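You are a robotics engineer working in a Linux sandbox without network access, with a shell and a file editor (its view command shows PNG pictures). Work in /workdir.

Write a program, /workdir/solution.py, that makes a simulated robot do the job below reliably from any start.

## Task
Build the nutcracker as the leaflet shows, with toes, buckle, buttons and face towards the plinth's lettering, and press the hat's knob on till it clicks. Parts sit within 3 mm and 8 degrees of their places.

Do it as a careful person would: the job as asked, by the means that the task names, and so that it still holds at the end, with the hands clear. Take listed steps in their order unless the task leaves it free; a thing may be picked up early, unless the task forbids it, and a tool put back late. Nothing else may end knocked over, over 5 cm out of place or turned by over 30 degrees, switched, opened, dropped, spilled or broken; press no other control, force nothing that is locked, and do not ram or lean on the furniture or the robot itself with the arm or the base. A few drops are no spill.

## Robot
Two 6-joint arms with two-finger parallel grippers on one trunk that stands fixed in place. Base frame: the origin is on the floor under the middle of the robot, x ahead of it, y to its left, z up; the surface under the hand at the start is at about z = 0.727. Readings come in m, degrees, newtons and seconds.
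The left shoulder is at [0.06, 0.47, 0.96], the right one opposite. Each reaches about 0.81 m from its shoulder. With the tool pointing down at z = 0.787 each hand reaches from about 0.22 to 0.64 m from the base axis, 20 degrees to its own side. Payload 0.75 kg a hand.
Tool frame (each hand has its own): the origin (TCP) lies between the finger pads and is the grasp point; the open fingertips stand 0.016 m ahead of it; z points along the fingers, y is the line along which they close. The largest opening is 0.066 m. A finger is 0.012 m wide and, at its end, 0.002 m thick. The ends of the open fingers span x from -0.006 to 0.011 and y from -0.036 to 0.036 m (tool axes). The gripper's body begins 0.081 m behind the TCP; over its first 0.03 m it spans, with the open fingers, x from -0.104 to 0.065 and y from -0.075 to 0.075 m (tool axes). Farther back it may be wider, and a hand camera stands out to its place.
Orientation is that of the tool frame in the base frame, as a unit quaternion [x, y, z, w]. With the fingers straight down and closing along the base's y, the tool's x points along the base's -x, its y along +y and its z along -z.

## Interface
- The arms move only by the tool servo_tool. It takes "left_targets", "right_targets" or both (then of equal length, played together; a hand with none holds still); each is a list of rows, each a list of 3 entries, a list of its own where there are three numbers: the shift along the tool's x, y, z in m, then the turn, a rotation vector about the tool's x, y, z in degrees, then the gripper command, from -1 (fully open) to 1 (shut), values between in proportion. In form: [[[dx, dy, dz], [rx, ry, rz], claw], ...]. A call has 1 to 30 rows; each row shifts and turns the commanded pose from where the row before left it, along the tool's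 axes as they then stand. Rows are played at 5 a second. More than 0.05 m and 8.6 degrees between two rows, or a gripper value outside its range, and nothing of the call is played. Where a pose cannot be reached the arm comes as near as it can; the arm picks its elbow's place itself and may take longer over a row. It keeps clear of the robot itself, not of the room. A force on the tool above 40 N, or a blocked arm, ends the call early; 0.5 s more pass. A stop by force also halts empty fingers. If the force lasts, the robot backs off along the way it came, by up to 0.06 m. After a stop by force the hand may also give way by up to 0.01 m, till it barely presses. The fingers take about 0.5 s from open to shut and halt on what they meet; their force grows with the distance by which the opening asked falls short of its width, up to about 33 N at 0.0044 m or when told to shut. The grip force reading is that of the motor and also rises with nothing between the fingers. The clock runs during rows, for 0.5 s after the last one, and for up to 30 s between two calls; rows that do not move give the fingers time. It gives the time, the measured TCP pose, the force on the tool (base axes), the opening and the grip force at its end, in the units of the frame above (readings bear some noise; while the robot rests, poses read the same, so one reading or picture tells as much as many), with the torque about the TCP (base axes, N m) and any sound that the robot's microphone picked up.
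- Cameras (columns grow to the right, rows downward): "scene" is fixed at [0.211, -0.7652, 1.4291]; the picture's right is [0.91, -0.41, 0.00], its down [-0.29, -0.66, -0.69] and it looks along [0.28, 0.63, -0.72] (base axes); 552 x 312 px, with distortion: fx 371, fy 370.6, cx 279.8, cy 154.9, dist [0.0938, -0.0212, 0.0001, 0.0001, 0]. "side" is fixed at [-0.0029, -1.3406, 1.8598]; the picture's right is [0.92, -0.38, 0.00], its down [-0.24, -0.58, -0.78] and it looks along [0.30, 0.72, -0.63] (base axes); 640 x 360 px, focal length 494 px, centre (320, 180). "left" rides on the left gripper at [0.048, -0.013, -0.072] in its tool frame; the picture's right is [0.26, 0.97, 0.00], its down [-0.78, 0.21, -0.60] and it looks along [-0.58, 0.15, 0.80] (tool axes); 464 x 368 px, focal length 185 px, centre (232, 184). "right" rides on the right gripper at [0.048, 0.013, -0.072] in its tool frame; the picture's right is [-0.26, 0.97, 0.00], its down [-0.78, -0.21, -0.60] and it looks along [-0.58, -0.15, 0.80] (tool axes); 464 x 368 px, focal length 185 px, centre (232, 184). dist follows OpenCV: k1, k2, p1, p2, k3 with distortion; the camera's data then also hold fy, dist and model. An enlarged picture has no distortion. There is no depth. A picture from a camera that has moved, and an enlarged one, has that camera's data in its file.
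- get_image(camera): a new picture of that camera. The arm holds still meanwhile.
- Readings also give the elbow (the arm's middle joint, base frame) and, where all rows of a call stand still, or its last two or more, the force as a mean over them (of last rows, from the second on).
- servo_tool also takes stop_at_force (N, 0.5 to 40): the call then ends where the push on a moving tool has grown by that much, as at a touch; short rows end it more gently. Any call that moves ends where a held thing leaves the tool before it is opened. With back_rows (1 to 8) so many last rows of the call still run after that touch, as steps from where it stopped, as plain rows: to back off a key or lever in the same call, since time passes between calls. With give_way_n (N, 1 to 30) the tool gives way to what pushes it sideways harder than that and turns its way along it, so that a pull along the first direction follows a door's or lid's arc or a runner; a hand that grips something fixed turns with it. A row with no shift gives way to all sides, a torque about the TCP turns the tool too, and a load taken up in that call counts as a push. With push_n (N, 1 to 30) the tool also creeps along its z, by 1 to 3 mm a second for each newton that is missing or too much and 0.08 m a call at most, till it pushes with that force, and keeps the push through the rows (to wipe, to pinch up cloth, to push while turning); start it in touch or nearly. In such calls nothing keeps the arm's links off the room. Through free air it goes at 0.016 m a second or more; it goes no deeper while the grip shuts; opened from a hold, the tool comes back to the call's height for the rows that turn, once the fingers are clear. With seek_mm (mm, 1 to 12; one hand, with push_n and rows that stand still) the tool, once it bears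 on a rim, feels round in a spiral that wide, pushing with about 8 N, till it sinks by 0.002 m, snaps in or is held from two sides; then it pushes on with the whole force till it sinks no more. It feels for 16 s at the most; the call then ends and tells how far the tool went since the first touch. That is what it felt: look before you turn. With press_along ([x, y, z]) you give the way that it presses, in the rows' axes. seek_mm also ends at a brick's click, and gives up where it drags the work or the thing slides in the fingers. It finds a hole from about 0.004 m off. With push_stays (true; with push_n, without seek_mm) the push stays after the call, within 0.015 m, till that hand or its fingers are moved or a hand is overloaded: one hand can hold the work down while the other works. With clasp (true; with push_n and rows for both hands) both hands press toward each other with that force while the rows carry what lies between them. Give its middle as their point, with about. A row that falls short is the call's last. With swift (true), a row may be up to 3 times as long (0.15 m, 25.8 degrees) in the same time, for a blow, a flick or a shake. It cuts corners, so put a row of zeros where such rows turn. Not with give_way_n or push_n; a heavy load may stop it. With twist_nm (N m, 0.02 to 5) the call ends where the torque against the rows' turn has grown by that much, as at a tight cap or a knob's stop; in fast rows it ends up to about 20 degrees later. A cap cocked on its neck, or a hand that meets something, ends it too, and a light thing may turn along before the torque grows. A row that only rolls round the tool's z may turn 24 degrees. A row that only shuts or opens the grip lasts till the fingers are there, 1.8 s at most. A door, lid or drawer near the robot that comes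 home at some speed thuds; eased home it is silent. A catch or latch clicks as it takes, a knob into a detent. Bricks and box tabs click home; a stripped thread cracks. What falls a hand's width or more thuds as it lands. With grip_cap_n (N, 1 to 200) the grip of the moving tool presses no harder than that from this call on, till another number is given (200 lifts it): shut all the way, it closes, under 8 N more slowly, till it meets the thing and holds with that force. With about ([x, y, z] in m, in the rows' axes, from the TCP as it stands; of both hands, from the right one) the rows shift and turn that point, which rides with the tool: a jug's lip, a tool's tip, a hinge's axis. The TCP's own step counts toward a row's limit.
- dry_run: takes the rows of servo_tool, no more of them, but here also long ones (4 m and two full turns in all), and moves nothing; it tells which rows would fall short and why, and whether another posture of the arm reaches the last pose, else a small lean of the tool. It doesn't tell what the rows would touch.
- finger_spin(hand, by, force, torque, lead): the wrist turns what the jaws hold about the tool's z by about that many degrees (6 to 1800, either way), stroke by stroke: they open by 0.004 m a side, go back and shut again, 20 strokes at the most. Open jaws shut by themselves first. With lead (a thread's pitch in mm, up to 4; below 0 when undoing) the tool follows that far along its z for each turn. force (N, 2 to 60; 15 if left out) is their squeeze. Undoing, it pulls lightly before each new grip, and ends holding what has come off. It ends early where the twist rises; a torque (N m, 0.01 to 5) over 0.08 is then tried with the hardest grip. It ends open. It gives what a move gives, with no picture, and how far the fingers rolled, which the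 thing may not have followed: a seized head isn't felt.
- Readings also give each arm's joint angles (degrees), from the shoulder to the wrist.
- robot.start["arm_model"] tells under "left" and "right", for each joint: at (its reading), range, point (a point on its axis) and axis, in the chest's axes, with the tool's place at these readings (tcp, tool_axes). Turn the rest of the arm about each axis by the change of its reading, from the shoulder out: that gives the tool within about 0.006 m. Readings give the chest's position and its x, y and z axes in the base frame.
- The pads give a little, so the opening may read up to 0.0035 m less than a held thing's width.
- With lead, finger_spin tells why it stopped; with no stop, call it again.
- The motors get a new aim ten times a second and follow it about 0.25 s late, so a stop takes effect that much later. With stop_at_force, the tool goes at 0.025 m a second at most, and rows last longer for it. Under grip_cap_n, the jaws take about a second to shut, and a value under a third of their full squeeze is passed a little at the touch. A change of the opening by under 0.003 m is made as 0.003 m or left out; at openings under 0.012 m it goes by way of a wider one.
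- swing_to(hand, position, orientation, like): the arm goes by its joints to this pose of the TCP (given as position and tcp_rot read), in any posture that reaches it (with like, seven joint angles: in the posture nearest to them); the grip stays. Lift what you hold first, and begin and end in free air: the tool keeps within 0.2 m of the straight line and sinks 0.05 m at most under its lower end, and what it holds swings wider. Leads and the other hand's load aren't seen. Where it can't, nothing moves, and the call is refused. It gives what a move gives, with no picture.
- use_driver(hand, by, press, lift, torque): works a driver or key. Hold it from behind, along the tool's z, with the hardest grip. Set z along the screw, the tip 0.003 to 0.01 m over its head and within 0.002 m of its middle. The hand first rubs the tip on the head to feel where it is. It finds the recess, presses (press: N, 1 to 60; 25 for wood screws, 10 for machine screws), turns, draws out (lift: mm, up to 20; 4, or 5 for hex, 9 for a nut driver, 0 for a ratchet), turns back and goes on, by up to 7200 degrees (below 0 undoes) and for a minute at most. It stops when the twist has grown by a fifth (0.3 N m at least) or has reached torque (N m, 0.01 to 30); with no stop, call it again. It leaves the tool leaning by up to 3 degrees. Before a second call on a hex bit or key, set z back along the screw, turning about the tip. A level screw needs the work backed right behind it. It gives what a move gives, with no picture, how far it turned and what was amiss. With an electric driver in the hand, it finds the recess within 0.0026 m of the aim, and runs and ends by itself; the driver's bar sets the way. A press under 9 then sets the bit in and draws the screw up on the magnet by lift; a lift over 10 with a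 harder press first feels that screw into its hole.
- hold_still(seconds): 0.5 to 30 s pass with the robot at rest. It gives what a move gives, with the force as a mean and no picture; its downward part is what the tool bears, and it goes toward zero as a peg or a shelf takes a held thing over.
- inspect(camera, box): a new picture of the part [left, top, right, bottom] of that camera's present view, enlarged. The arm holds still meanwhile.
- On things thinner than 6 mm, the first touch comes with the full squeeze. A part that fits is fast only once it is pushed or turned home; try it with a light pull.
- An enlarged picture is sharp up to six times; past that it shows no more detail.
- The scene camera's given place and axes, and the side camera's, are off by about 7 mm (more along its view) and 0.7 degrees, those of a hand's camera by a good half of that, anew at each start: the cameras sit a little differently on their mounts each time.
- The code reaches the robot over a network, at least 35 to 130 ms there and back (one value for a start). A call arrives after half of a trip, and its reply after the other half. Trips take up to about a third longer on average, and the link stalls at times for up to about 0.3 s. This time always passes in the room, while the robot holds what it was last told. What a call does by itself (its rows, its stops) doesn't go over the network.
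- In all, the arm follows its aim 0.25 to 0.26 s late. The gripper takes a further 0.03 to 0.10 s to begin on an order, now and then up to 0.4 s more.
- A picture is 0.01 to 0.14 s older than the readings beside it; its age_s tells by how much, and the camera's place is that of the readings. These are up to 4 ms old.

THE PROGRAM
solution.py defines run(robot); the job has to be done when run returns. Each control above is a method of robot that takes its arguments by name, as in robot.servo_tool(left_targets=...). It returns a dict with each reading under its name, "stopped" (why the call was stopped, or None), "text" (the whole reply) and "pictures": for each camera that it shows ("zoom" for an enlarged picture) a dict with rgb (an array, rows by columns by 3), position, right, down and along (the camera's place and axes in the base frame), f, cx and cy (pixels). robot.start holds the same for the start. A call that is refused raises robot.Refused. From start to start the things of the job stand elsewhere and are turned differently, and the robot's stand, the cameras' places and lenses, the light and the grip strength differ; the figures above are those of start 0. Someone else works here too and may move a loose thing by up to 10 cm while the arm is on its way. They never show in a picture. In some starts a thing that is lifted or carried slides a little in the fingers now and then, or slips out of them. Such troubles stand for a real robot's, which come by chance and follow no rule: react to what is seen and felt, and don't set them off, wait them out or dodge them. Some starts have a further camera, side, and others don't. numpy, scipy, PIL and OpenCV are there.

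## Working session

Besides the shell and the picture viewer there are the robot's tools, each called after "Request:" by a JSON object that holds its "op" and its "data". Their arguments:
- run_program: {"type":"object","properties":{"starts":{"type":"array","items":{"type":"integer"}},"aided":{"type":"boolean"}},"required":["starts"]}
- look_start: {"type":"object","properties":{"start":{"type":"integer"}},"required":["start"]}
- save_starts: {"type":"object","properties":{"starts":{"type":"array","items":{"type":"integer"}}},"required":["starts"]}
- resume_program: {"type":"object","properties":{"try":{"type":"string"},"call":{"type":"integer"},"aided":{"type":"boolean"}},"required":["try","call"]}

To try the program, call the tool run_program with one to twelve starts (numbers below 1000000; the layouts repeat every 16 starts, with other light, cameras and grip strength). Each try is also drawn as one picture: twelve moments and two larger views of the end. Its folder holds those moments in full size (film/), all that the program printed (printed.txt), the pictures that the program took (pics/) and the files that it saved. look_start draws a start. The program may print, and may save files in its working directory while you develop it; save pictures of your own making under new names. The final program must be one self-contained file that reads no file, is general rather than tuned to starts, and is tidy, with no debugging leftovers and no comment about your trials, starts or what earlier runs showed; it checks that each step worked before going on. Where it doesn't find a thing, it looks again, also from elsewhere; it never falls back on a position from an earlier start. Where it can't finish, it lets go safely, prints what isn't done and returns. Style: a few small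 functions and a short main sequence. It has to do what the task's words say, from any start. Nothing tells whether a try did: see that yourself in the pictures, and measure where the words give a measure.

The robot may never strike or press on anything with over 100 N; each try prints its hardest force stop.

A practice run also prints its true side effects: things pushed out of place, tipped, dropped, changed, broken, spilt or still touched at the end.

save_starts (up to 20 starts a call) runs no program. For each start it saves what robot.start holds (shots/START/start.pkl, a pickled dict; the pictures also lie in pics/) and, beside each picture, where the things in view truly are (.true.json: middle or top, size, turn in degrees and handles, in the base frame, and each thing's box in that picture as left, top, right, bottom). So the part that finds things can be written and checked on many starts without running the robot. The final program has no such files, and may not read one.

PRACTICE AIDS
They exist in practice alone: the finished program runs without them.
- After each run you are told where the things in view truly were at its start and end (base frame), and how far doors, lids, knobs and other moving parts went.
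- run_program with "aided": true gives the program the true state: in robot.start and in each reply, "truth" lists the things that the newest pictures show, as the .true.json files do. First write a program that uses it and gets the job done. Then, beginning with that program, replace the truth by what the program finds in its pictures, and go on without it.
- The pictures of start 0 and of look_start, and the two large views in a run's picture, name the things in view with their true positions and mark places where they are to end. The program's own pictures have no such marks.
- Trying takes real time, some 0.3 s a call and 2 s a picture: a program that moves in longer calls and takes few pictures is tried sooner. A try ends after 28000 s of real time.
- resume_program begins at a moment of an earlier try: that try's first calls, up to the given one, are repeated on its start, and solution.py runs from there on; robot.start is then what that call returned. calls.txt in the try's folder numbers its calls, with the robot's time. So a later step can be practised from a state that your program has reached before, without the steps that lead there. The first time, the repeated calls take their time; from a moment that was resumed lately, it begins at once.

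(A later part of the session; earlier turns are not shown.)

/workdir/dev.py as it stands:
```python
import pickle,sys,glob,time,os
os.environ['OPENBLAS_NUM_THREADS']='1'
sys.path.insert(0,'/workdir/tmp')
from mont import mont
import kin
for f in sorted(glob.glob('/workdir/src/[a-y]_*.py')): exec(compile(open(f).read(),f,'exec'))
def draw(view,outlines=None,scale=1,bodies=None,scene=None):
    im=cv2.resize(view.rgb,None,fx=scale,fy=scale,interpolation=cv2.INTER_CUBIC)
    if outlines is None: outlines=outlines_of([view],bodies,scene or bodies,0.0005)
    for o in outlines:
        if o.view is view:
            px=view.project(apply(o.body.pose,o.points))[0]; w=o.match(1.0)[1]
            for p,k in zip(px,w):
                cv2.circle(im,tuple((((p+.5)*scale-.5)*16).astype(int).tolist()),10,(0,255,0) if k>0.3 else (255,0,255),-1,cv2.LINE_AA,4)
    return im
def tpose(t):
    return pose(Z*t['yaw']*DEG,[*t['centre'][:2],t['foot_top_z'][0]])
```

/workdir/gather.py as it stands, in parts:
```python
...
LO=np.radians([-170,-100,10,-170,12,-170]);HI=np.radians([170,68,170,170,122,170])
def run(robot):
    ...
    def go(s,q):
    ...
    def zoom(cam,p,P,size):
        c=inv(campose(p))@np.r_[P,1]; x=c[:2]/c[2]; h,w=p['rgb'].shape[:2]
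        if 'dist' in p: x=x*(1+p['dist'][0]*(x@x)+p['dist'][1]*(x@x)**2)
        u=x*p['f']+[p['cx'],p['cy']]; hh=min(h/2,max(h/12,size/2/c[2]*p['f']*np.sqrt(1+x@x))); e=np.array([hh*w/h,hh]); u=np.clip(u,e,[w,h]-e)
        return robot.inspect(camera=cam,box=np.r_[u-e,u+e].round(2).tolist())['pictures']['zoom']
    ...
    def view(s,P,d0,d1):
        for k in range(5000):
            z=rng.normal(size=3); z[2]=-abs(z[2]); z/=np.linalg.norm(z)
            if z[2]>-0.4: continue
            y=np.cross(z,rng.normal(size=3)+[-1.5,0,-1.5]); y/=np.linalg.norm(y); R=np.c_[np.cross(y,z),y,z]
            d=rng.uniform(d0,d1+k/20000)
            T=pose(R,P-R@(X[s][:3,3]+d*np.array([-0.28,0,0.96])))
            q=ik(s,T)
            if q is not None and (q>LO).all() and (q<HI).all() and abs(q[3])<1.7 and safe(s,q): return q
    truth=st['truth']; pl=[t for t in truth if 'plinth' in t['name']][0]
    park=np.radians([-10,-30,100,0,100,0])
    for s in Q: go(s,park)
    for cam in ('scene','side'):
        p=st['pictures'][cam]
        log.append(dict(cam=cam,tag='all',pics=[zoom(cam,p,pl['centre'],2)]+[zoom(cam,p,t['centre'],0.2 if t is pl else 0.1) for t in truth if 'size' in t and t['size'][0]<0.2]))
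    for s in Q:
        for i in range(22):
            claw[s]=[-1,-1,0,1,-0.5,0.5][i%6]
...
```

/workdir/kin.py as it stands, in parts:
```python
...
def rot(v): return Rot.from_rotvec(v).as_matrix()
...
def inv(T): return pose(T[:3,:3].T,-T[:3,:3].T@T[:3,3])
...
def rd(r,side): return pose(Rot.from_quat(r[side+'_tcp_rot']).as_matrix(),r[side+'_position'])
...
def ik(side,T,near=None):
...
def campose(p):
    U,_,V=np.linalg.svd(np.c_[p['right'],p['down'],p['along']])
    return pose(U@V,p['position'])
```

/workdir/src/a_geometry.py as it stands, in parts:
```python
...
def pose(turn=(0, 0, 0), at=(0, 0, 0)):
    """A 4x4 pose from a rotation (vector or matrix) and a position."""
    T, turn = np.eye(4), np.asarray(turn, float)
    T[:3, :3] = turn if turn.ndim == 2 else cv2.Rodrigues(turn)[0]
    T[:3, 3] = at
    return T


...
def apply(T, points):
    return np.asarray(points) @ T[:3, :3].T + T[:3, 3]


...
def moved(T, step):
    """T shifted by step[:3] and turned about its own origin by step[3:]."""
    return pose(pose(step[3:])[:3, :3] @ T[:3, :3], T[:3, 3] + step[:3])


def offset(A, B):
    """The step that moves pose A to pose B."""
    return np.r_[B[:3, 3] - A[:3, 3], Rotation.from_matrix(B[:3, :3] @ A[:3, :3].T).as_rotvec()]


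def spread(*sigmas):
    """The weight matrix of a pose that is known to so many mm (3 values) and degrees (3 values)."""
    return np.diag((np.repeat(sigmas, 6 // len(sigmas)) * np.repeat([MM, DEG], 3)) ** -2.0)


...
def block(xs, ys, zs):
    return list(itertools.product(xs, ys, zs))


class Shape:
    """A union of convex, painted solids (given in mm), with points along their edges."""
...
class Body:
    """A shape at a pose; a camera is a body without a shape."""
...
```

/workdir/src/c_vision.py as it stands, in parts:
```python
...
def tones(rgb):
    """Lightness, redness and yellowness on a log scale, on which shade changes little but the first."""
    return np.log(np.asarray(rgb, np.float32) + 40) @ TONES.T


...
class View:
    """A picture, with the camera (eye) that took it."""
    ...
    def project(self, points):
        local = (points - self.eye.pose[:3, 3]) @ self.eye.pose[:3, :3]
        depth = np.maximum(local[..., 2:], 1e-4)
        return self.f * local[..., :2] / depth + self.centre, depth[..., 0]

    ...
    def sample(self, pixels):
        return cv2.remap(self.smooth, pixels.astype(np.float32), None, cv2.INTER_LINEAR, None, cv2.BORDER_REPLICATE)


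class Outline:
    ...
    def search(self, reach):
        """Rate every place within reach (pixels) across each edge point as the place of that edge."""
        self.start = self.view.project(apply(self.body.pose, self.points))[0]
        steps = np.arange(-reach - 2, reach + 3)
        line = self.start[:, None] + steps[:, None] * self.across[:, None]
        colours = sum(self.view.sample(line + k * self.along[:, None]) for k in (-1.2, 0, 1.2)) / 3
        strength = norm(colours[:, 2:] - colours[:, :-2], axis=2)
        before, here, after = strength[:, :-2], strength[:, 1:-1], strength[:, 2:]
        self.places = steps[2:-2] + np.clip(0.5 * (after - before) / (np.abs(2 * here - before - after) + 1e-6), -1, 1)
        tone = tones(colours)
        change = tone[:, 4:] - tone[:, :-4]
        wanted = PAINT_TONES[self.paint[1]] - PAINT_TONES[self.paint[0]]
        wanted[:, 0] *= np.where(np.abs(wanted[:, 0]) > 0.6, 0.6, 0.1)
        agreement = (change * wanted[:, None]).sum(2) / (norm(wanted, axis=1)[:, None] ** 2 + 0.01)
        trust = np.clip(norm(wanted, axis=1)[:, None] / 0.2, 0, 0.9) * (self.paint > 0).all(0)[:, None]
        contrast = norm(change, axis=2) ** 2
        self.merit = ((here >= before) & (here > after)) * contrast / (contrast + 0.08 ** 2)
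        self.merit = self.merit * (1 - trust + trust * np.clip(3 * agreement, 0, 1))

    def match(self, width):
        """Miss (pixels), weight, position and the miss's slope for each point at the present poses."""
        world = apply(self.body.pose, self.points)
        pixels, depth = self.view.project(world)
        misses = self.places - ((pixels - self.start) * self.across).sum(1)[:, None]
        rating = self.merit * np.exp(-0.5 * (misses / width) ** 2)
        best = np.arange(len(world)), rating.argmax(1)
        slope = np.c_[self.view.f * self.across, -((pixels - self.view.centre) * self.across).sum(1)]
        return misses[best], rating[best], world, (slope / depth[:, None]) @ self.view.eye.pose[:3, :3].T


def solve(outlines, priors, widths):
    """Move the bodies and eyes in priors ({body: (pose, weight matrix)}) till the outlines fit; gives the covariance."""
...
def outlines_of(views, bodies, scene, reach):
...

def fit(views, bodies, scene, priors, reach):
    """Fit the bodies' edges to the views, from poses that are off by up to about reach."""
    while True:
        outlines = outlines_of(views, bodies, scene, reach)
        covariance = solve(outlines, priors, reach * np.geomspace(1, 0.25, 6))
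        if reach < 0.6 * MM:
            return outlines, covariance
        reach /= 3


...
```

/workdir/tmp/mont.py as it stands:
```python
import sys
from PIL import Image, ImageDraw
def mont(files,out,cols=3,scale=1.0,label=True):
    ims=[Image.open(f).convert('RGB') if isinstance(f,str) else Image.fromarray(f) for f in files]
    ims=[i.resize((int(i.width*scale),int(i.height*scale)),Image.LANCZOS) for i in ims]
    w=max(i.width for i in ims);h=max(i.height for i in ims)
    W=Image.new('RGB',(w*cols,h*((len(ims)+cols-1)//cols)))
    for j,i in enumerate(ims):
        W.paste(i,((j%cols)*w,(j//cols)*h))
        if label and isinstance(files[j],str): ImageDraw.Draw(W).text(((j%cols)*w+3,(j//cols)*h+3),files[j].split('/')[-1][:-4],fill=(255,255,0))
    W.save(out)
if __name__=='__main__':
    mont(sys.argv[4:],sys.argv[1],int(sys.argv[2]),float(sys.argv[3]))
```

View /workdir/tmp/a.png

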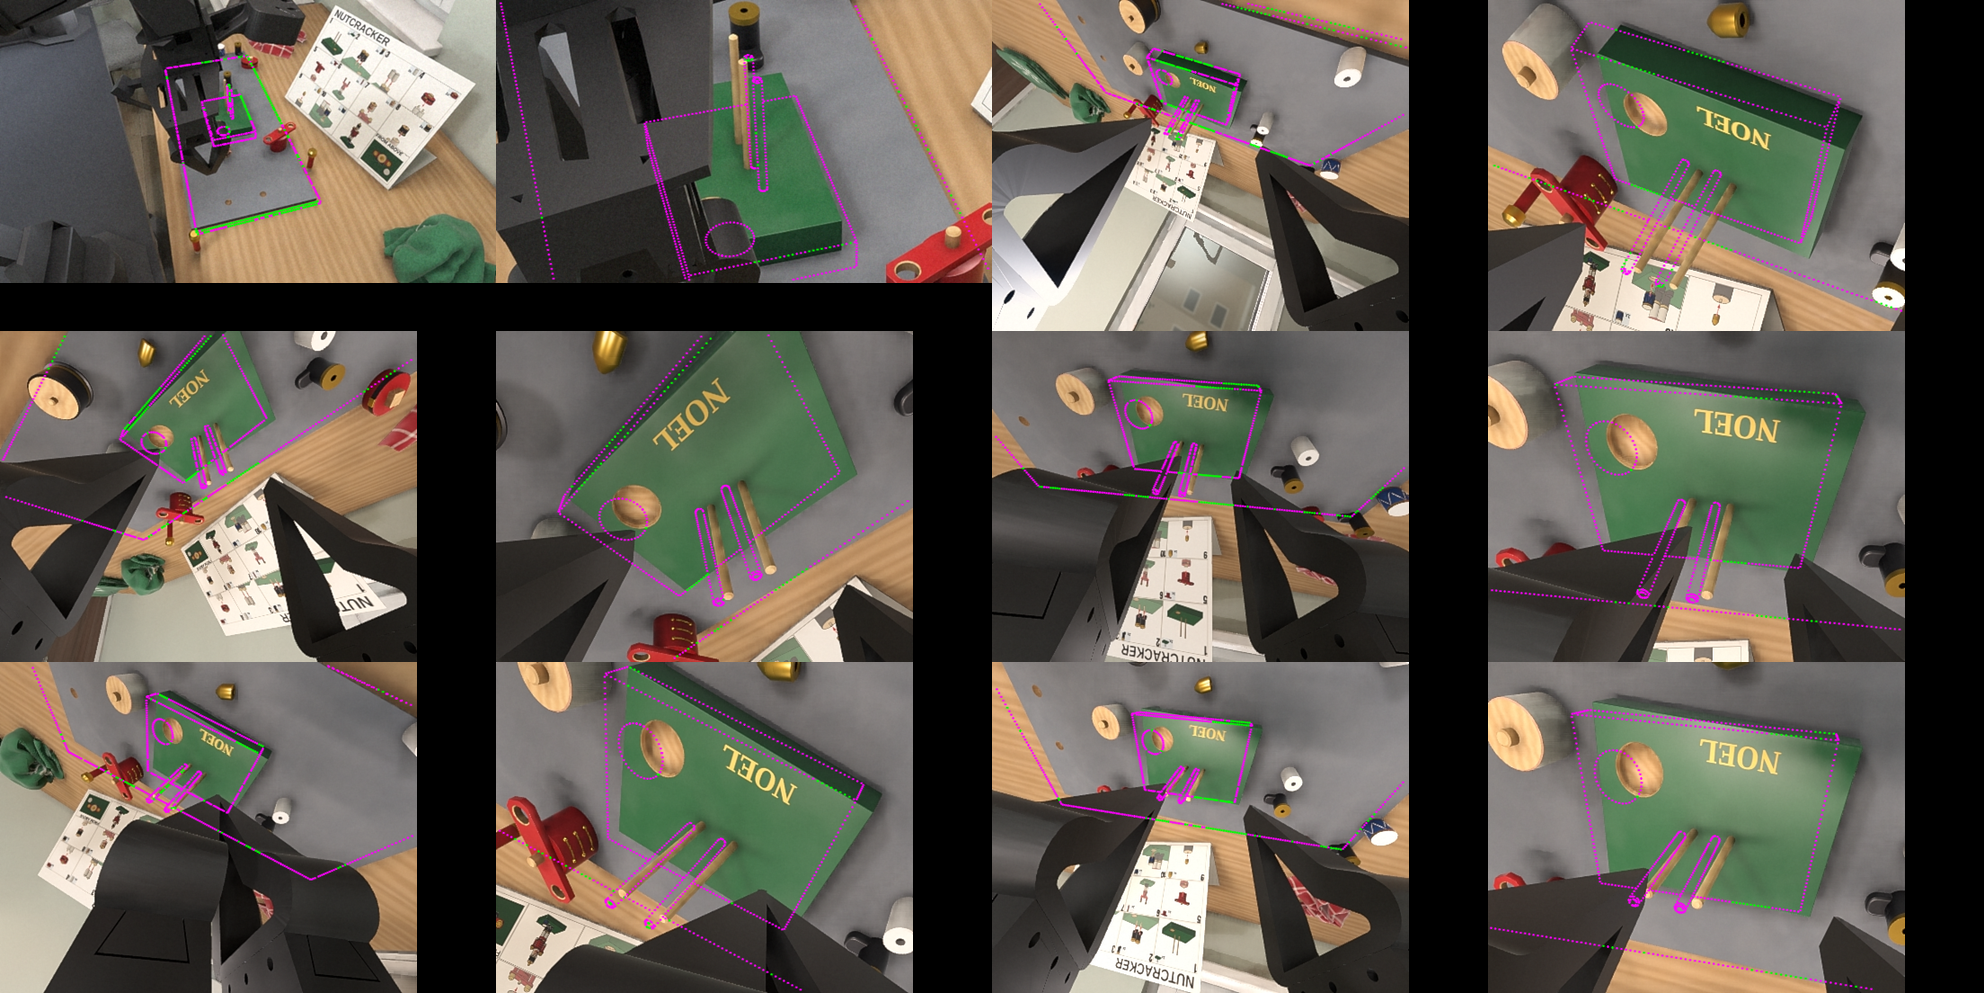

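```bash
cd /workdir; python3 - <<'E'
s=open('gather.py').read()
s=s[:s.index("    truth=st['truth']")]+'''
    go('right',np.radians([-40,10,90,0,80,0]))
    p=st['pictures']['scene']; E=np.array(p['position']); s='left'
    P=np.array([0.42,-0.05,1.02]); v=(P-E)/np.linalg.norm(P-E)
    for ax,sg in ((0,1),(0,-1),(1,1),(1,-1)):
        best=None
        for a in np.linspace(0,6.28,120):
            u=np.cross(v,[0,0,1.]);u/=np.linalg.norm(u); z=rot(v*a)@u
            R=np.c_[sg*v,np.cross(z,sg*v),z] if ax==0 else np.c_[np.cross(sg*v,z),sg*v,z]
            T=pose(R,P+0.04*z); q=ik(s,T)
            if q is not None and (q>LO).all() and (q<HI).all() and (best is None or z[2]<best[0]): best=(z[2],q)
        if best is None: continue
        r=go(s,best[1]); T=rd(r,s)
        log.append(dict(ax=(ax,sg),r=r,pics=[zoom('scene',p,T[:3,3]-T[:3,2]*d,k) for d,k in ((0.035,0.13),(0.1,0.28),(0.2,0.7))]))
    pickle.dump(dict(log=log,X=X),open('log.pkl','wb'))
'''
open('solution.py','w').write(s)
E
```

```text
(no output)
```

Request:
{"op": "run_program", "data": {"starts": [0], "aided": true}}

```text
start 0: the program ran to its end; ended at 41 s after 20 calls; force stops 0; side effects: none; picture: runs/009_start0/film.png
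truly, at the start (base frame, m): green plinth middle [0.448, -0.062, 0.801], turned -98.0 degrees; black boot middle [0.615, 0.224, 0.76], turned 9.0 degrees; white leg middle [0.469, 0.086, 0.759], turned -98.0 degrees; black boot middle [0.515, 0.076, 0.76], turned -3.0 degrees; white leg middle [0.333, 0.151, 0.759], turned -113.0 degrees; belted coat skirt middle [0.622, 0.148, 0.756], turned -21.0 degrees; red chest middle [0.542, -0.226, 0.772], turned -164.0 degrees; red arm middle [0.252, -0.418, 0.766], turned -154.0 degrees; red arm middle [0.582, -0.322, 0.766], turned 20.0 degrees; painted head middle [0.396, -0.197, 0.765], turned 39.0 degrees; tall black hat middle [0.308, -0.144, 0.763], turned 136.0 degrees; blue drum middle [0.554, 0.251, 0.757], turned -44.0 degrees; gold hat knob middle [0.355, -0.054, 0.747], turned -75.0 degrees; grey project board middle [0.448, -0.062, 0.733], turned -98.0 degrees
truly, at the end (base frame, m): green plinth middle [0.448, -0.062, 0.801], turned -98.0 degrees; black boot middle [0.615, 0.224, 0.76], turned 9.0 degrees; white leg middle [0.469, 0.086, 0.759], turned -98.0 degrees; black boot middle [0.515, 0.076, 0.76], turned -3.0 degrees; white leg middle [0.333, 0.151, 0.759], turned -113.0 degrees; belted coat skirt middle [0.622, 0.148, 0.756], turned -21.0 degrees; red chest middle [0.542, -0.226, 0.772], turned -164.0 degrees; red arm middle [0.252, -0.418, 0.766], turned -154.0 degrees; red arm middle [0.582, -0.322, 0.766], turned 20.0 degrees; painted head middle [0.396, -0.197, 0.765], turned 39.0 degrees; tall black hat middle [0.308, -0.144, 0.763], turned 136.0 degrees; blue drum middle [0.554, 0.251, 0.757], turned -44.0 degrees; gold hat knob middle [0.355, -0.054, 0.747], turned -75.0 degrees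; grey project board middle [0.448, -0.062, 0.733], turned -98.0 degrees; folded green t-shirt middle [0.635, -0.921, 0.758], turned -97.0 degrees; green t-shirt middle [0.697, -0.641, 0.76], its own corners (two of the hem, then the upper outer ends) [[0.631, -0.639, 0.728], [0.68, -0.641, 0.728], [0.716, -0.745, 0.728], [0.653, -0.562, 0.728]], the middle of its top edge [0.773, -0.665, 0.728], 19% lying open
```

```bash
cd /workdir; cat > tmp/t2.py <<'E'
from dev import *
D=pickle.load(open('runs/009_start0/log.pkl','rb'))
ims=[]
for e in D['log']:
    if e['ax'] not in ((0,-1),(1,1)): continue
    T=kin.rd(e['r'],'left')
    for p,(a0,a1,z0,z1,g) in zip(e['pics'],((-80,80,-100,25,10),(-150,150,-240,25,20))):
        v=View(p,Body(None,kin.campose(p)))
        k=640/(z1-z0); A,Zz=np.meshgrid(np.arange(a0,a1,1/k),np.arange(z0,z1,1/k))
        P=np.stack([0*A,A,Zz] if e['ax'][0]==0 else [A,0*A,Zz],-1)*MM
        im=v.sample(v.project(apply(T,P))[0]); im=np.ascontiguousarray((255*(im/255)**0.6).astype(np.uint8))
        o=im.copy()
        for a in range(-(-a0//g)*g,a1,g): cv2.line(o,(int((a-a0)*k),0),(int((a-a0)*k),999),(0,255,255),1); cv2.putText(im,str(a),(int((a-a0)*k),10),0,0.35,(255,255,0))
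        for z in range(z0,z1,g): cv2.line(o,(0,int((z-z0)*k)),(999,int((z-z0)*k)),(0,255,255),1); cv2.putText(im,str(z),(0,int((z-z0)*k)),0,0.35,(255,255,0))
        ims.append(cv2.addWeighted(im,.75,o,.25,0))
mont(ims,'tmp/a.png',2,1)
E
./py tmp/t2.py
```

```text
(no output)
```

View /workdir/tmp/a.png

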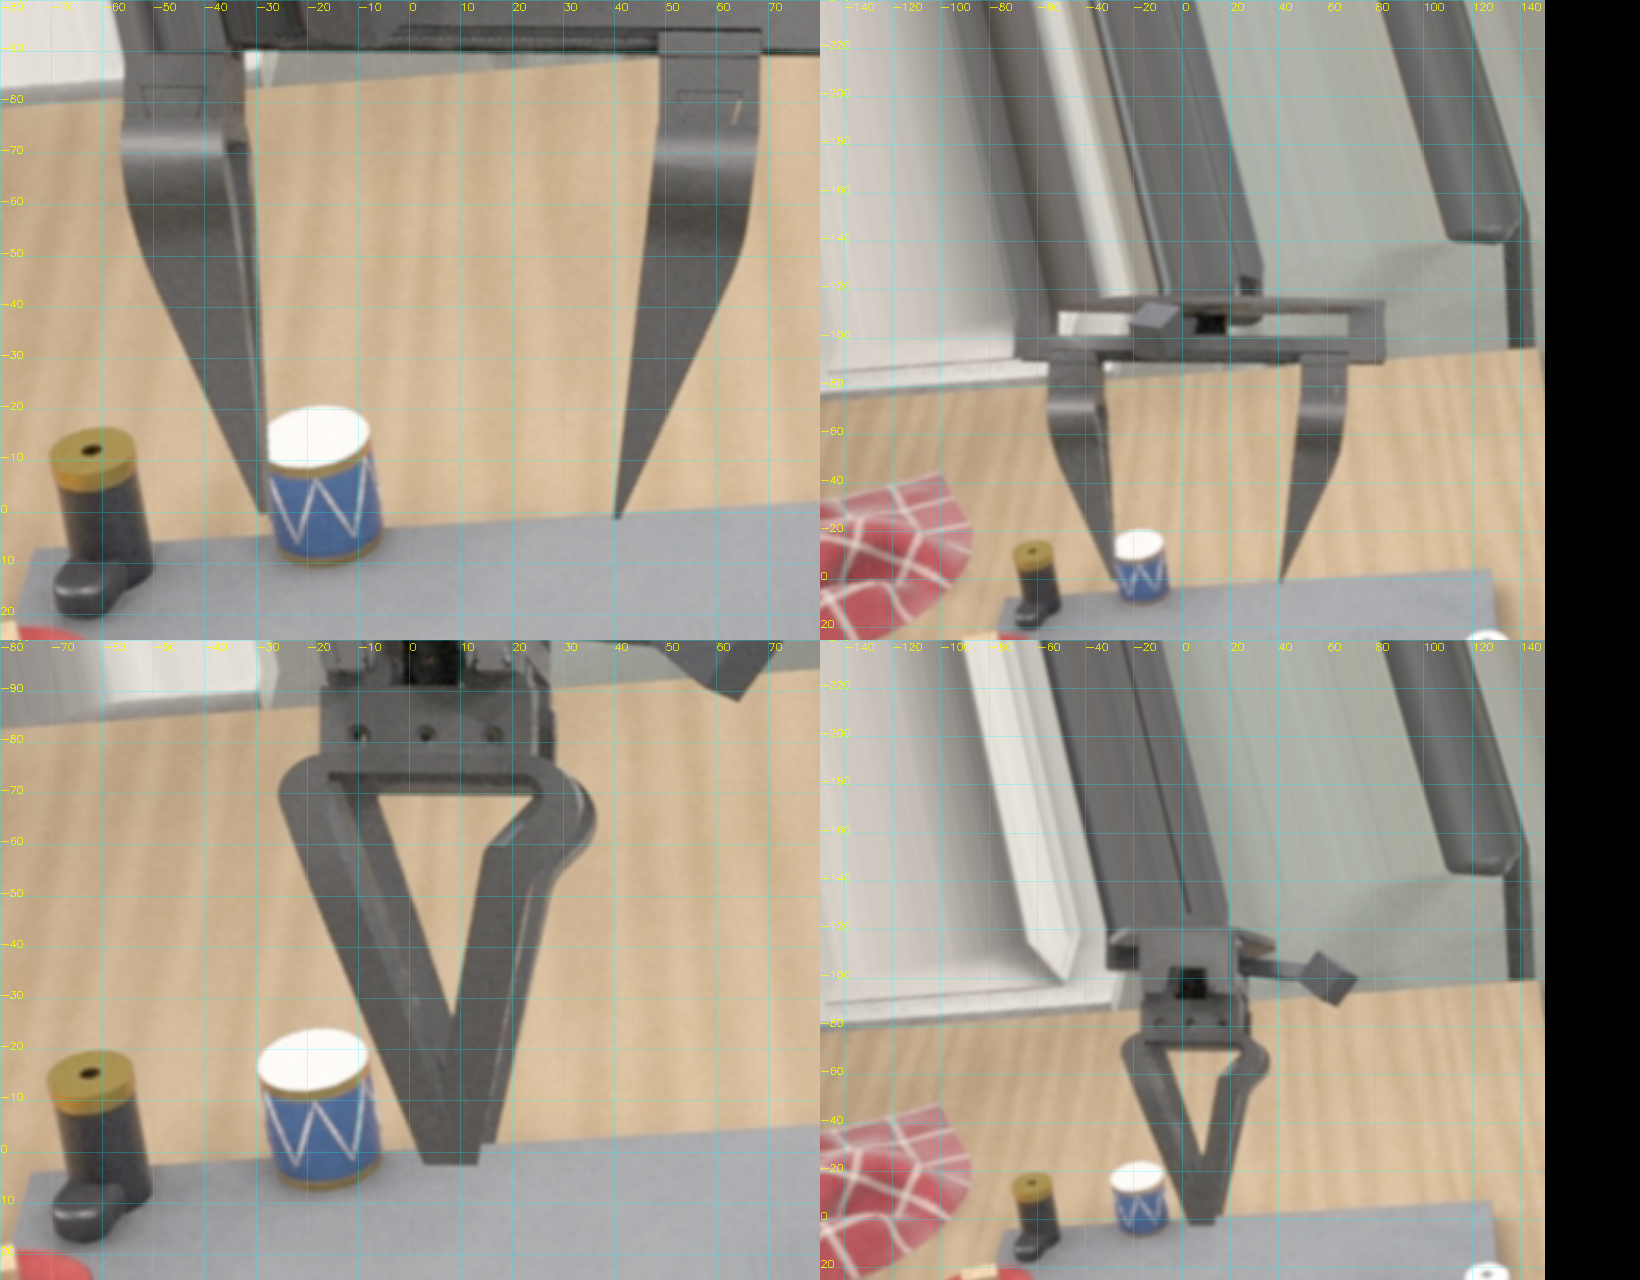

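```bash
cd /workdir; cat > tmp/t2.py <<'E'
from dev import *
D=pickle.load(open('runs/009_start0/log.pkl','rb'))
mont([e['pics'][2]['rgb'] for e in D['log']]+sorted(glob.glob('runs/009_start0/film/*'))[-1:]+[D['log'][-1]['pics'][1]['rgb']],'tmp/a.png',3,0.8)
E
./py tmp/t2.py
```

```text
(no output)
```

View /workdir/tmp/a.png

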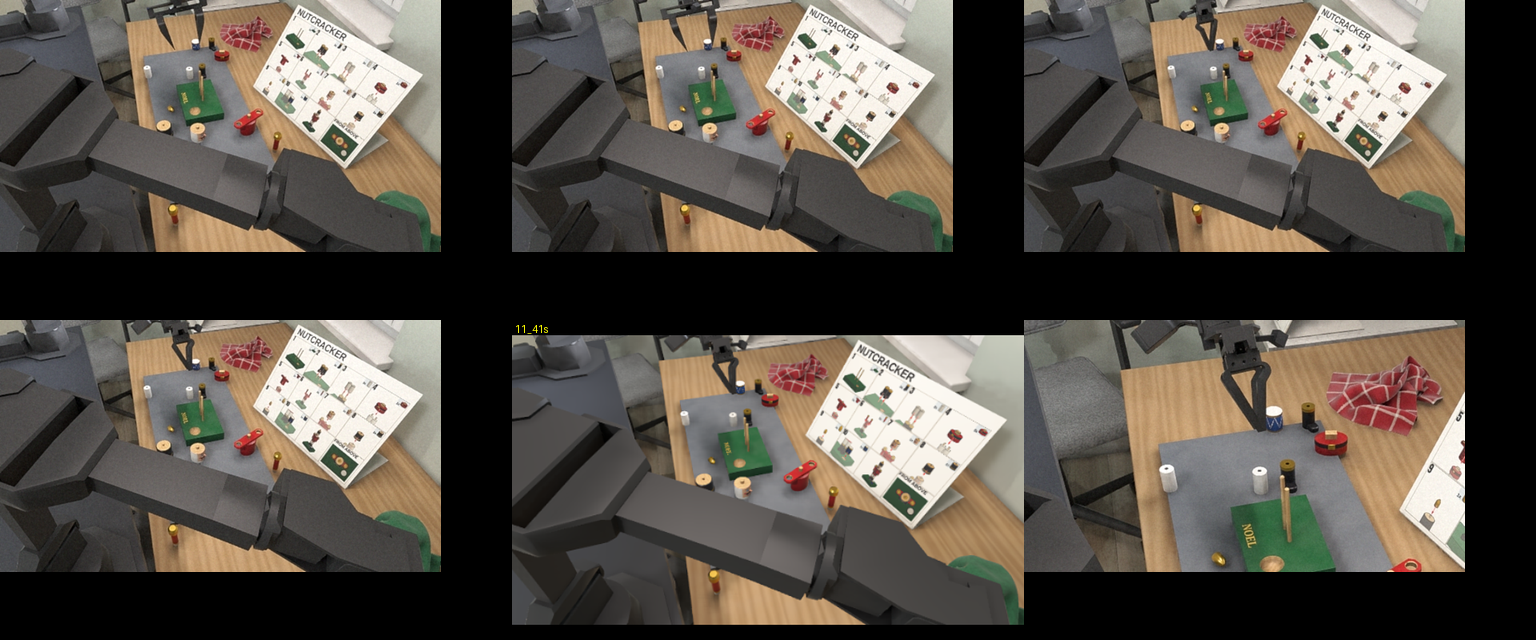

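```bash
cd /workdir; python3 - <<'E'
s=open('src/c_vision.py').read()
s=s.replace('''        tone = tones(colours)
        change = tone[:, 4:] - tone[:, :-4]
        wanted''','''        tone = tones(colours)
        self.merit = ((here >= before) & (here > after)) * self.rate(tone[:, 4:] - tone[:, :-4])

    def rate(self, change):
        """How well steps in tone across the edge points suit the paints on their two sides, from 0 to 1."""
        wanted''')
s=s.replace('''        self.merit = ((here >= before) & (here > after)) * contrast / (contrast + 0.08 ** 2)
        self.merit = self.merit * (1 - trust + trust * np.clip(3 * agreement, 0, 1))
''','''        return contrast / (contrast + 0.08 ** 2) * (1 - trust + trust * np.clip(3 * agreement, 0, 1))

    def slide(self, reach):
        """The shift (pixels, up to reach) at which the whole outline suits the picture best."""
        step = max(1.0, reach / 12)
        tone = tones(cv2.GaussianBlur(self.view.smooth, (0, 0), step / 2))
        shifts = np.mgrid[-12:13, -12:13].reshape(2, -1).T * reach / 12
        pixels = self.view.project(apply(self.body.pose, self.points))[0][:, None] + shifts
        sides = [cv2.remap(tone, (pixels + k * step * self.across[:, None]).astype(np.float32), None,
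                           cv2.INTER_LINEAR, None, cv2.BORDER_REPLICATE) for k in (-1, 1)]
        return shifts[self.rate(0.4 * (sides[1] - sides[0])).sum(0).argmax()]
''')
open('src/c_vision.py','w').write(s)
E
cat >> dev.py <<'E'
from scipy.spatial import cKDTree
def psolve(outlines,priors,widths,makers,params,psig=3.0,free=None):
    """makers: {body: fn(params)->Shape}"""
    names=[k for k in params if free is None or k in free]
    cache={}
    def dshape(fn):
        if fn not in cache:
            class Spy(dict):
                used=set()
                def __getitem__(s,k): s.used.add(k); return dict.__getitem__(s,k)
            sp=Spy(params); sp.used=set(); S=fn(sp); d={}
            for k in names:
                if k in sp.used:
                    S2=fn({**params,k:params[k]+0.003}); dist,j=cKDTree(np.c_[S2.points,1e-3*(S2.left+S2.right)]).query(np.c_[S.points,1e-3*(S.left+S.right)])
                    d[k]=(S2.points[j]-S.points)/0.003*(dist<2e-5)[:,None]
            cache[fn]=d
        return cache[fn]
    slot={b:np.arange(6*i,6*i+6) for i,b in enumerate(priors)}; n0=6*len(slot); N=n0+len(names); tot=np.zeros(len(names))
    for width in widths:
        H=np.zeros((N,N));g=np.zeros(N)
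        for b,(T,W) in priors.items(): H[np.ix_(slot[b],slot[b])]=W; g[slot[b]]=W@offset(b.pose,T)
        H[n0:,n0:]=np.eye(len(names))/psig**2; g[n0:]=-tot/psig**2
        for o in outlines:
            px=max(0.8,width*o.scale); miss,w,world,slope=o.match(px); J=[];I=[]
            for b,sg in ((o.body,1),(o.view.eye,-1)):
                if b in slot: J.append(sg*np.c_[slope,np.cross(world-b.pose[:3,3],slope)]); I+=list(slot[b])
            if o.body in makers:
                for k,d in dshape(makers[o.body]).items(): J.append(((slope@o.body.pose[:3,:3])*d[o.index]).sum(1)[:,None]); I.append(n0+names.index(k))
            if not J: continue
            J=np.hstack(J); A=J.T*w/px**2; H[np.ix_(I,I)]+=A@J; g[I]+=A@miss
        st=np.linalg.solve(H,g); tot+=st[n0:]
        for b in priors: b.pose=moved(b.pose,st[slot[b]])
        for o in outlines:
            if o.body in makers:
                for k,d in dshape(makers[o.body]).items(): o.points=o.points+d[o.index]*st[n0+names.index(k)]
    for k,t in zip(names,tot): params[k]+=t
    S={fn:fn(params) for fn in set(makers.values())}
    for b,fn in makers.items(): b.shape=S[fn]
    return dict(zip(names,np.sqrt(np.diag(inv(H))[n0:])))
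E
cat > tmp/fing.py <<'E'
from dev import *
P=dict(tx0=-1,tx1=11,ti=0,to=2,ax=-29,ai=7.5,ao=28,bx=24,bi=5.5,bo=25,cx=22,cz=-51,cr=11,ci=7.3,co=28)
def finger(p,s):
    f=lambda pts:[(x,s*y,z) for x,y,z in pts]
    return Shape(2,('black',f(block((p['tx0'],p['tx1']),(p['ti'],p['to']),(16,))+block((p['ax'],),(p['ai'],p['ao']),(-55,))+block((p['bx'],),(p['bi'],p['bo']),(-38,)))),
       ('black',f([(p['cx']+p['cr']*np.cos(a),y,p['cz']+p['cr']*np.sin(a)) for a in np.arange(20)*np.pi/10 for y in (p['ci'],p['co'])]+block((-22,),(p['ci'],p['co']),(-50,-75)))))
fa=lambda p:finger(p,1); fb=lambda p:finger(p,-1)
SA,SB=fa(P),fb(P)
items=[];priors={};makers={}
for st in (0,9,14):
    D=pickle.load(open(f'runs/008_start{st}/log.pkl','rb'))
    for s in ('left','right'):
        eye=Body(None,D['X'][s].copy(),f'{st}{s}'); priors[eye]=(eye.pose.copy(),spread(3,0.3))
        for e in [e for e in D['log'] if e['cam']==s and e['tag']=='plinth'][:12]:
            w=e['r'][s+'_grip_width']
            if st==0 and s=='left': print(w,end=' ')
            B=[Body(SA,pose(at=Y*w/2)),Body(SB,pose(at=-Y*w/2))]; makers[B[0]]=fa; makers[B[1]]=fb
            items.append((View(e['pics'][0],eye),B))
sky=Body(Shape(1000,('table',block((-3000,3000),(-3000,3000),(300,310)))),pose())
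for reach,free in ((6,[]),(4,[]),(3,None),(2,None),(1,None),(1,None),(0.5,None)):
    O=sum((outlines_of([v],B,B+[sky],reach*MM) for v,B in items),[])
    sg=psolve(O,priors,reach*MM*np.geomspace(1,.3,5),makers,P,free=free if free is not None else [k for k in P if k!='tx1'])
print({k:(round(float(v),2),round(float(sg.get(k,0)),2)) for k,v in P.items()})
for b,(T,_) in priors.items(): print(b.name,offset(T,b.pose)/np.repeat([MM,DEG],3))
pickle.dump({b.name:b.pose for b in priors},open('tmp/mounts.pkl','wb'))
mont([draw(v,bodies=B,scene=B+[sky]) for v,B in items[::13]],'tmp/a.png',3,1.1)
E
time ./py tmp/fing.py
```

```text
0.066 0.066 0.033 0.0 0.05 0.0168 0.066 0.066 0.033 0.0 0.05 0.0168 {'tx0': (0.84, 0.05), 'tx1': (11.0, 0.0), 'ti': (0.18, 0.02), 'to': (0.77, 0.07), 'ax': (-21.89, 0.08), 'ai': (6.41, 0.02), 'ao': (28.09, 3.0), 'bx': (22.56, 0.05), 'bi': (4.28, 0.02), 'bo': (24.35, 0.05), 'cx': (19.72, 0.05), 'cz': (-51.66, 0.03), 'cr': (11.51, 0.02), 'ci': (6.75, 0.02), 'co': (24.71, 0.02)}
0left [ 2.85 -1.99 -0.03  0.97 -0.94  0.18]
0right [ 2.41 -0.77 -3.73  0.61  1.6   0.56]
9left [-0.33  3.84 -0.36  0.17 -0.63 -0.05]
9right [ 3.48 -2.44  1.46  0.19 -0.6  -0.  ]
14left [-0.54  3.24  1.25  0.07 -0.4   0.24]
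14right [-1.09 -0.22  0.55  1.04  0.48  0.19]
real	0m4.462s
user	0m4.014s
sys	0m0.428s
```

View /workdir/tmp/a.png

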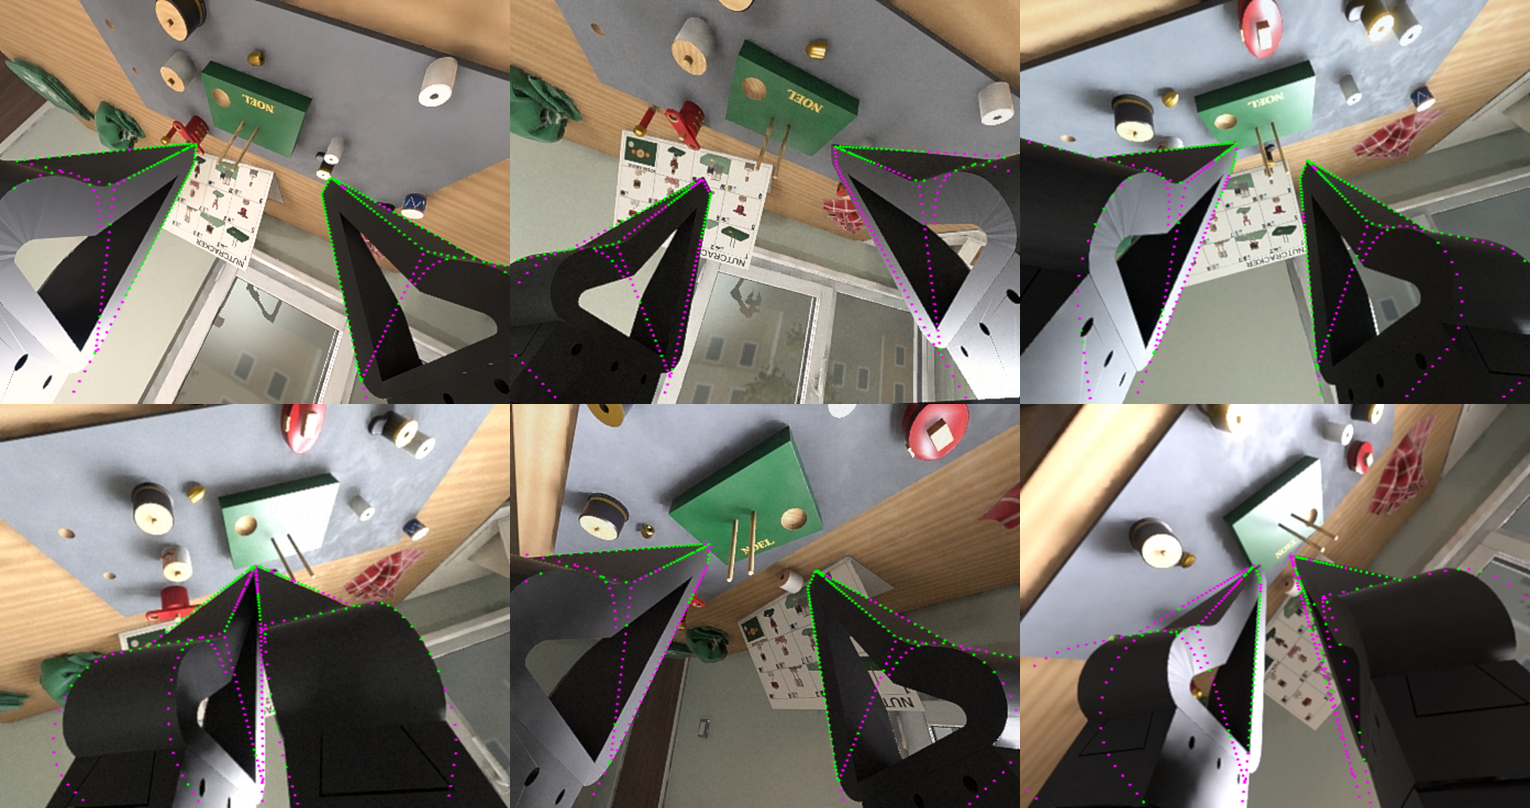

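```bash
cd /workdir; python3 - <<'E'
s=open('src/c_vision.py').read()
a=s.index('    def slide('); b=s.index('    def match(')
s=s[:a]+'''    def score(self, world, blur):
        """How well the edges suit the picture, blurred by that length, at each of many placings (point, placing)."""
        step = max(1.0, blur * self.scale)
        tone = tones(cv2.GaussianBlur(self.view.smooth, (0, 0), step / 2))
        pixels = self.view.project(world)[0]
        sides = [cv2.remap(tone, (pixels + k * step * self.across[:, None]).astype(np.float32), None,
                           cv2.INTER_LINEAR, None, cv2.BORDER_REPLICATE) for k in (-1, 1)]
        return self.rate(0.4 * (sides[1] - sides[0])).sum(0)

'''+s[b:]
s=s.replace('''def fit(views''','''def grid(reach, step, axes=(X, Y, Z)):
    """Shifts along the axes, one step apart, out to reach."""
    line = np.arange(-round(reach / step), round(reach / step) + 1) * step
    shifts = np.array(list(itertools.product(line, repeat=len(axes)))) @ np.array(axes)
    return shifts[norm(shifts, axis=1) < 1.05 * reach]


def sweep(views, bodies, scene, shifts, blur):
    """Of the given shifts of the bodies, the one that suits the views best."""
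    total = np.zeros(len(shifts))
    for outline in outlines_of(views, bodies, scene, 0):
        total += outline.score(apply(outline.body.pose, outline.points)[:, None] + shifts, blur)
    return shifts[(total - norm(shifts, axis=1)).argmax()]


def fit(views''')
open('src/c_vision.py','w').write(s)
E
cat > tmp/fing.py <<'E'
from dev import *
P=dict(tx0=0.8,tx1=11,ti=0,to=1.5,ax=-17,bx=22.5,bi=4.5,bo=24.4)
def finger(p,s):
    f=lambda pts:[(x,s*y,z) for x,y,z in pts]
    return Shape(1.5,('black',f(block((p['tx0'],p['tx1']),(p['ti'],p['to']),(16,))+block((p['ax'],p['bx']),(p['bi'],p['bo']),(-38,)))))
def root(s): return Shape(9,('black',[(20+12*np.cos(a),s*y,-51.5+12*np.sin(a)) for a in np.arange(12)*np.pi/6 for y in (5,27)]+block((-18,23),(s*4,s*25),(-37,))+block((-27,),(s*5,s*27),(-55,-75))))
RA,RB=root(1),root(-1)
fa=lambda p:finger(p,1); fb=lambda p:finger(p,-1)
SA,SB=fa(P),fb(P)
items=[];priors={};makers={}
sky=Body(Shape(1000,('grey',block((-3000,3000),(-3000,3000),(300,310)))),pose())
for st in (0,9,14):
    D=pickle.load(open(f'runs/008_start{st}/log.pkl','rb'))
    for s in ('left','right'):
        eye=Body(None,D['X'][s].copy(),f'{st}{s}'); priors[eye]=(eye.pose.copy(),spread(3,0.3)); sh=[]
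        for e in [e for e in D['log'] if e['cam']==s and e['tag']=='plinth']:
            w=e['r'][s+'_grip_width']
            B=[Body(SA,pose(at=Y*w/2)),Body(SB,pose(at=-Y*w/2))]; makers[B[0]]=fa; makers[B[1]]=fb
            items.append(([View(p,eye) for p in e['pics']],B,B+[sky,Body(RA,B[0].pose),Body(RB,B[1].pose)]))
            if w>0.06: sh.append(sweep(items[-1][0][:1],B,items[-1][2],grid(9*MM,1.5*MM),1*MM))
        print(np.array(sh).T*1000)
        eye.pose[:3,3]-=np.median(sh,0)
for reach,free in ((2,[]),(2,None),(1,None),(1,None),(0.5,None),(0.5,None),(0.3,None)):
    O=sum((outlines_of(v,B,S,reach*MM) for v,B,S in items),[])
    sg=psolve(O,priors,reach*MM*np.geomspace(1,.3,5),makers,P,free=free if free is not None else [k for k in P if k!='tx1'])
print({k:(round(float(v),2),round(float(sg.get(k,0)),2)) for k,v in P.items()})
for b,(T,_) in priors.items(): print(b.name,offset(T,b.pose)/np.repeat([MM,DEG],3))
pickle.dump({b.name:b.pose for b in priors},open('tmp/mounts.pkl','wb'))
mont([draw(v[0],bodies=B,scene=S) for v,B,S in items[::23]],'tmp/a.png',3,0.9)
E
time ./py tmp/fing.py
```

```text
[[-1.5 -1.5 -1.5 -1.5 -1.5 -1.5 -1.5 -1.5]
 [ 3.   3.   3.   3.   3.   3.   3.   3. ]
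 [-1.5 -1.5 -1.5 -1.5 -1.5 -1.5 -1.5 -1.5]]
[[-6.  -3.  -4.5 -4.5 -4.5 -6.  -6.  -6. ]
 [ 1.5  4.5  1.5  1.5  1.5  1.5  1.5  1.5]
 [ 6.  -1.5  3.   3.   3.   6.   6.   6. ]]
[[ 1.5  1.5  1.5  1.5  1.5  1.5  1.5  1.5]
 [-4.5 -4.5 -4.5 -4.5 -4.5 -4.5 -4.5 -4.5]
 [-1.5 -1.5 -1.5 -1.5 -1.5 -1.5 -1.5 -1.5]]
[[-1.5 -3.  -3.  -3.  -3.  -1.5 -1.5 -3. ]
 [ 3.   3.   3.   3.   3.   3.   3.   3. ]
 [-4.5 -1.5 -1.5 -1.5 -1.5 -6.  -6.  -1.5]]
[[ 1.5  1.5  1.5  1.5  1.5  1.5  1.5  1.5]
 [-3.  -3.  -3.  -3.  -3.  -3.  -3.  -3. ]
 [-3.  -3.  -3.  -3.  -3.  -3.  -3.  -3. ]]
[[ 1.5 -3.  -3.  -3.   1.5  1.5 -3.   1.5]
 [ 1.5  3.   3.   3.   1.5  1.5  3.   1.5]
 [-6.   4.5  4.5  6.  -6.  -6.   4.5 -6. ]]
{'tx0': (0.94, 0.02), 'tx1': (11.0, 0.0), 'ti': (-0.05, 0.01), 'to': (1.44, 0.02), 'ax': (-17.75, 0.11), 'bx': (21.42, 0.1), 'bi': (4.9, 0.02), 'bo': (24.76, 0.04)}
0left [ 0.96 -1.96 -0.23  0.95  0.25  0.15]
0right [ 4.73 -2.74 -7.35 -0.62  0.54 -0.11]
9left [-2.06  4.57 -0.49  0.48  0.44  0.13]
9right [ 1.57 -2.64  1.57  0.08  0.57 -0.01]
14left [-2.32  3.81  1.22  0.33  0.72  0.37]
14right [ 2.43 -4.8  -5.71 -0.59  0.19 -0.37]
real	0m7.661s
user	0m6.935s
sys	0m0.810s
```

```bash
cd /workdir; python3 - <<'E'
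s=open('tmp/fing.py').read()
s=s.replace("P=dict(tx0=0.8,tx1=11,ti=0,to=1.5,ax=-17,bx=22.5,bi=4.5,bo=24.4)","P=dict(tx0=0.8,tx1=11,ti=0,to=1.5,ax=-18.5,bx=22,bi=4.9,bo=24.7,hx=3.5,hz=-1,ha=-11,hb=14)")
s=s.replace("(-38,)))))\ndef root","(-38,)))),('black',f([(x,p['ti']+(16-z)/54*(p['bi']-p['ti'])+d,z) for x,z in ((p['hx'],p['hz']),(p['ha'],-37.5),(p['hb'],-37.5)) for d in (-0.02,1)])))\ndef root")
s=s.replace("spread(3,0.3)","spread(3,0.03)")
s=s.replace("mont([draw(v[0],bodies=B,scene=S) for v,B,S in items[::23]],'tmp/a.png',3,0.9)","mont([draw(v[0],scale=2,bodies=B,scene=S)[220:560,200:760] for v,B,S in items[::22]],'tmp/a.png',3,1)")
open('tmp/fing.py','w').write(s)
E
time ./py tmp/fing.py | tail -16
```

```text
[[-1.5 -1.5 -1.5 -1.5 -1.5 -1.5 -1.5 -1.5]
 [ 3.   3.   3.   3.   3.   3.   3.   3. ]
 [-4.5 -6.  -6.  -6.  -6.  -6.  -6.  -6. ]]
[[ 1.5  1.5  1.5  1.5  3.   3.   1.5  1.5]
 [-3.  -3.  -3.  -3.  -3.  -3.  -3.  -3. ]
 [-3.  -3.  -3.  -3.  -6.  -7.5 -3.  -3. ]]
[[-1.5 -1.5 -1.5 -1.5 -1.5 -1.5 -1.5 -1.5]
 [ 3.   4.5  3.   3.   3.   3.   3.   3. ]
 [ 1.5  0.   1.5  1.5  1.5  1.5  0.   1.5]]
{'tx0': (0.95, 0.01), 'tx1': (11.0, 0.0), 'ti': (-0.09, 0.01), 'to': (1.48, 0.02), 'ax': (-18.77, 0.04), 'bx': (21.49, 0.02), 'bi': (5.56, 0.01), 'bo': (25.98, 0.03), 'hx': (4.68, 0.01), 'hz': (-1.57, 0.03), 'ha': (-8.38, 0.04), 'hb': (11.6, 0.02)}
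0left [ 1.46 -2.56  0.39  0.59 -0.13  0.04]
0right [ 5.41 -2.05 -6.7  -0.28  0.06  0.04]
9left [-1.55  3.78  0.02  0.08  0.05 -0.06]
9right [ 2.28 -2.46  2.2   0.18  0.04 -0.01]
14left [-1.71  3.13  1.82 -0.02  0.24  0.19]
14right [ 2.91 -3.91 -5.11 -0.17 -0.16 -0.13]
real	0m9.560s
user	0m8.815s
sys	0m0.833s
```

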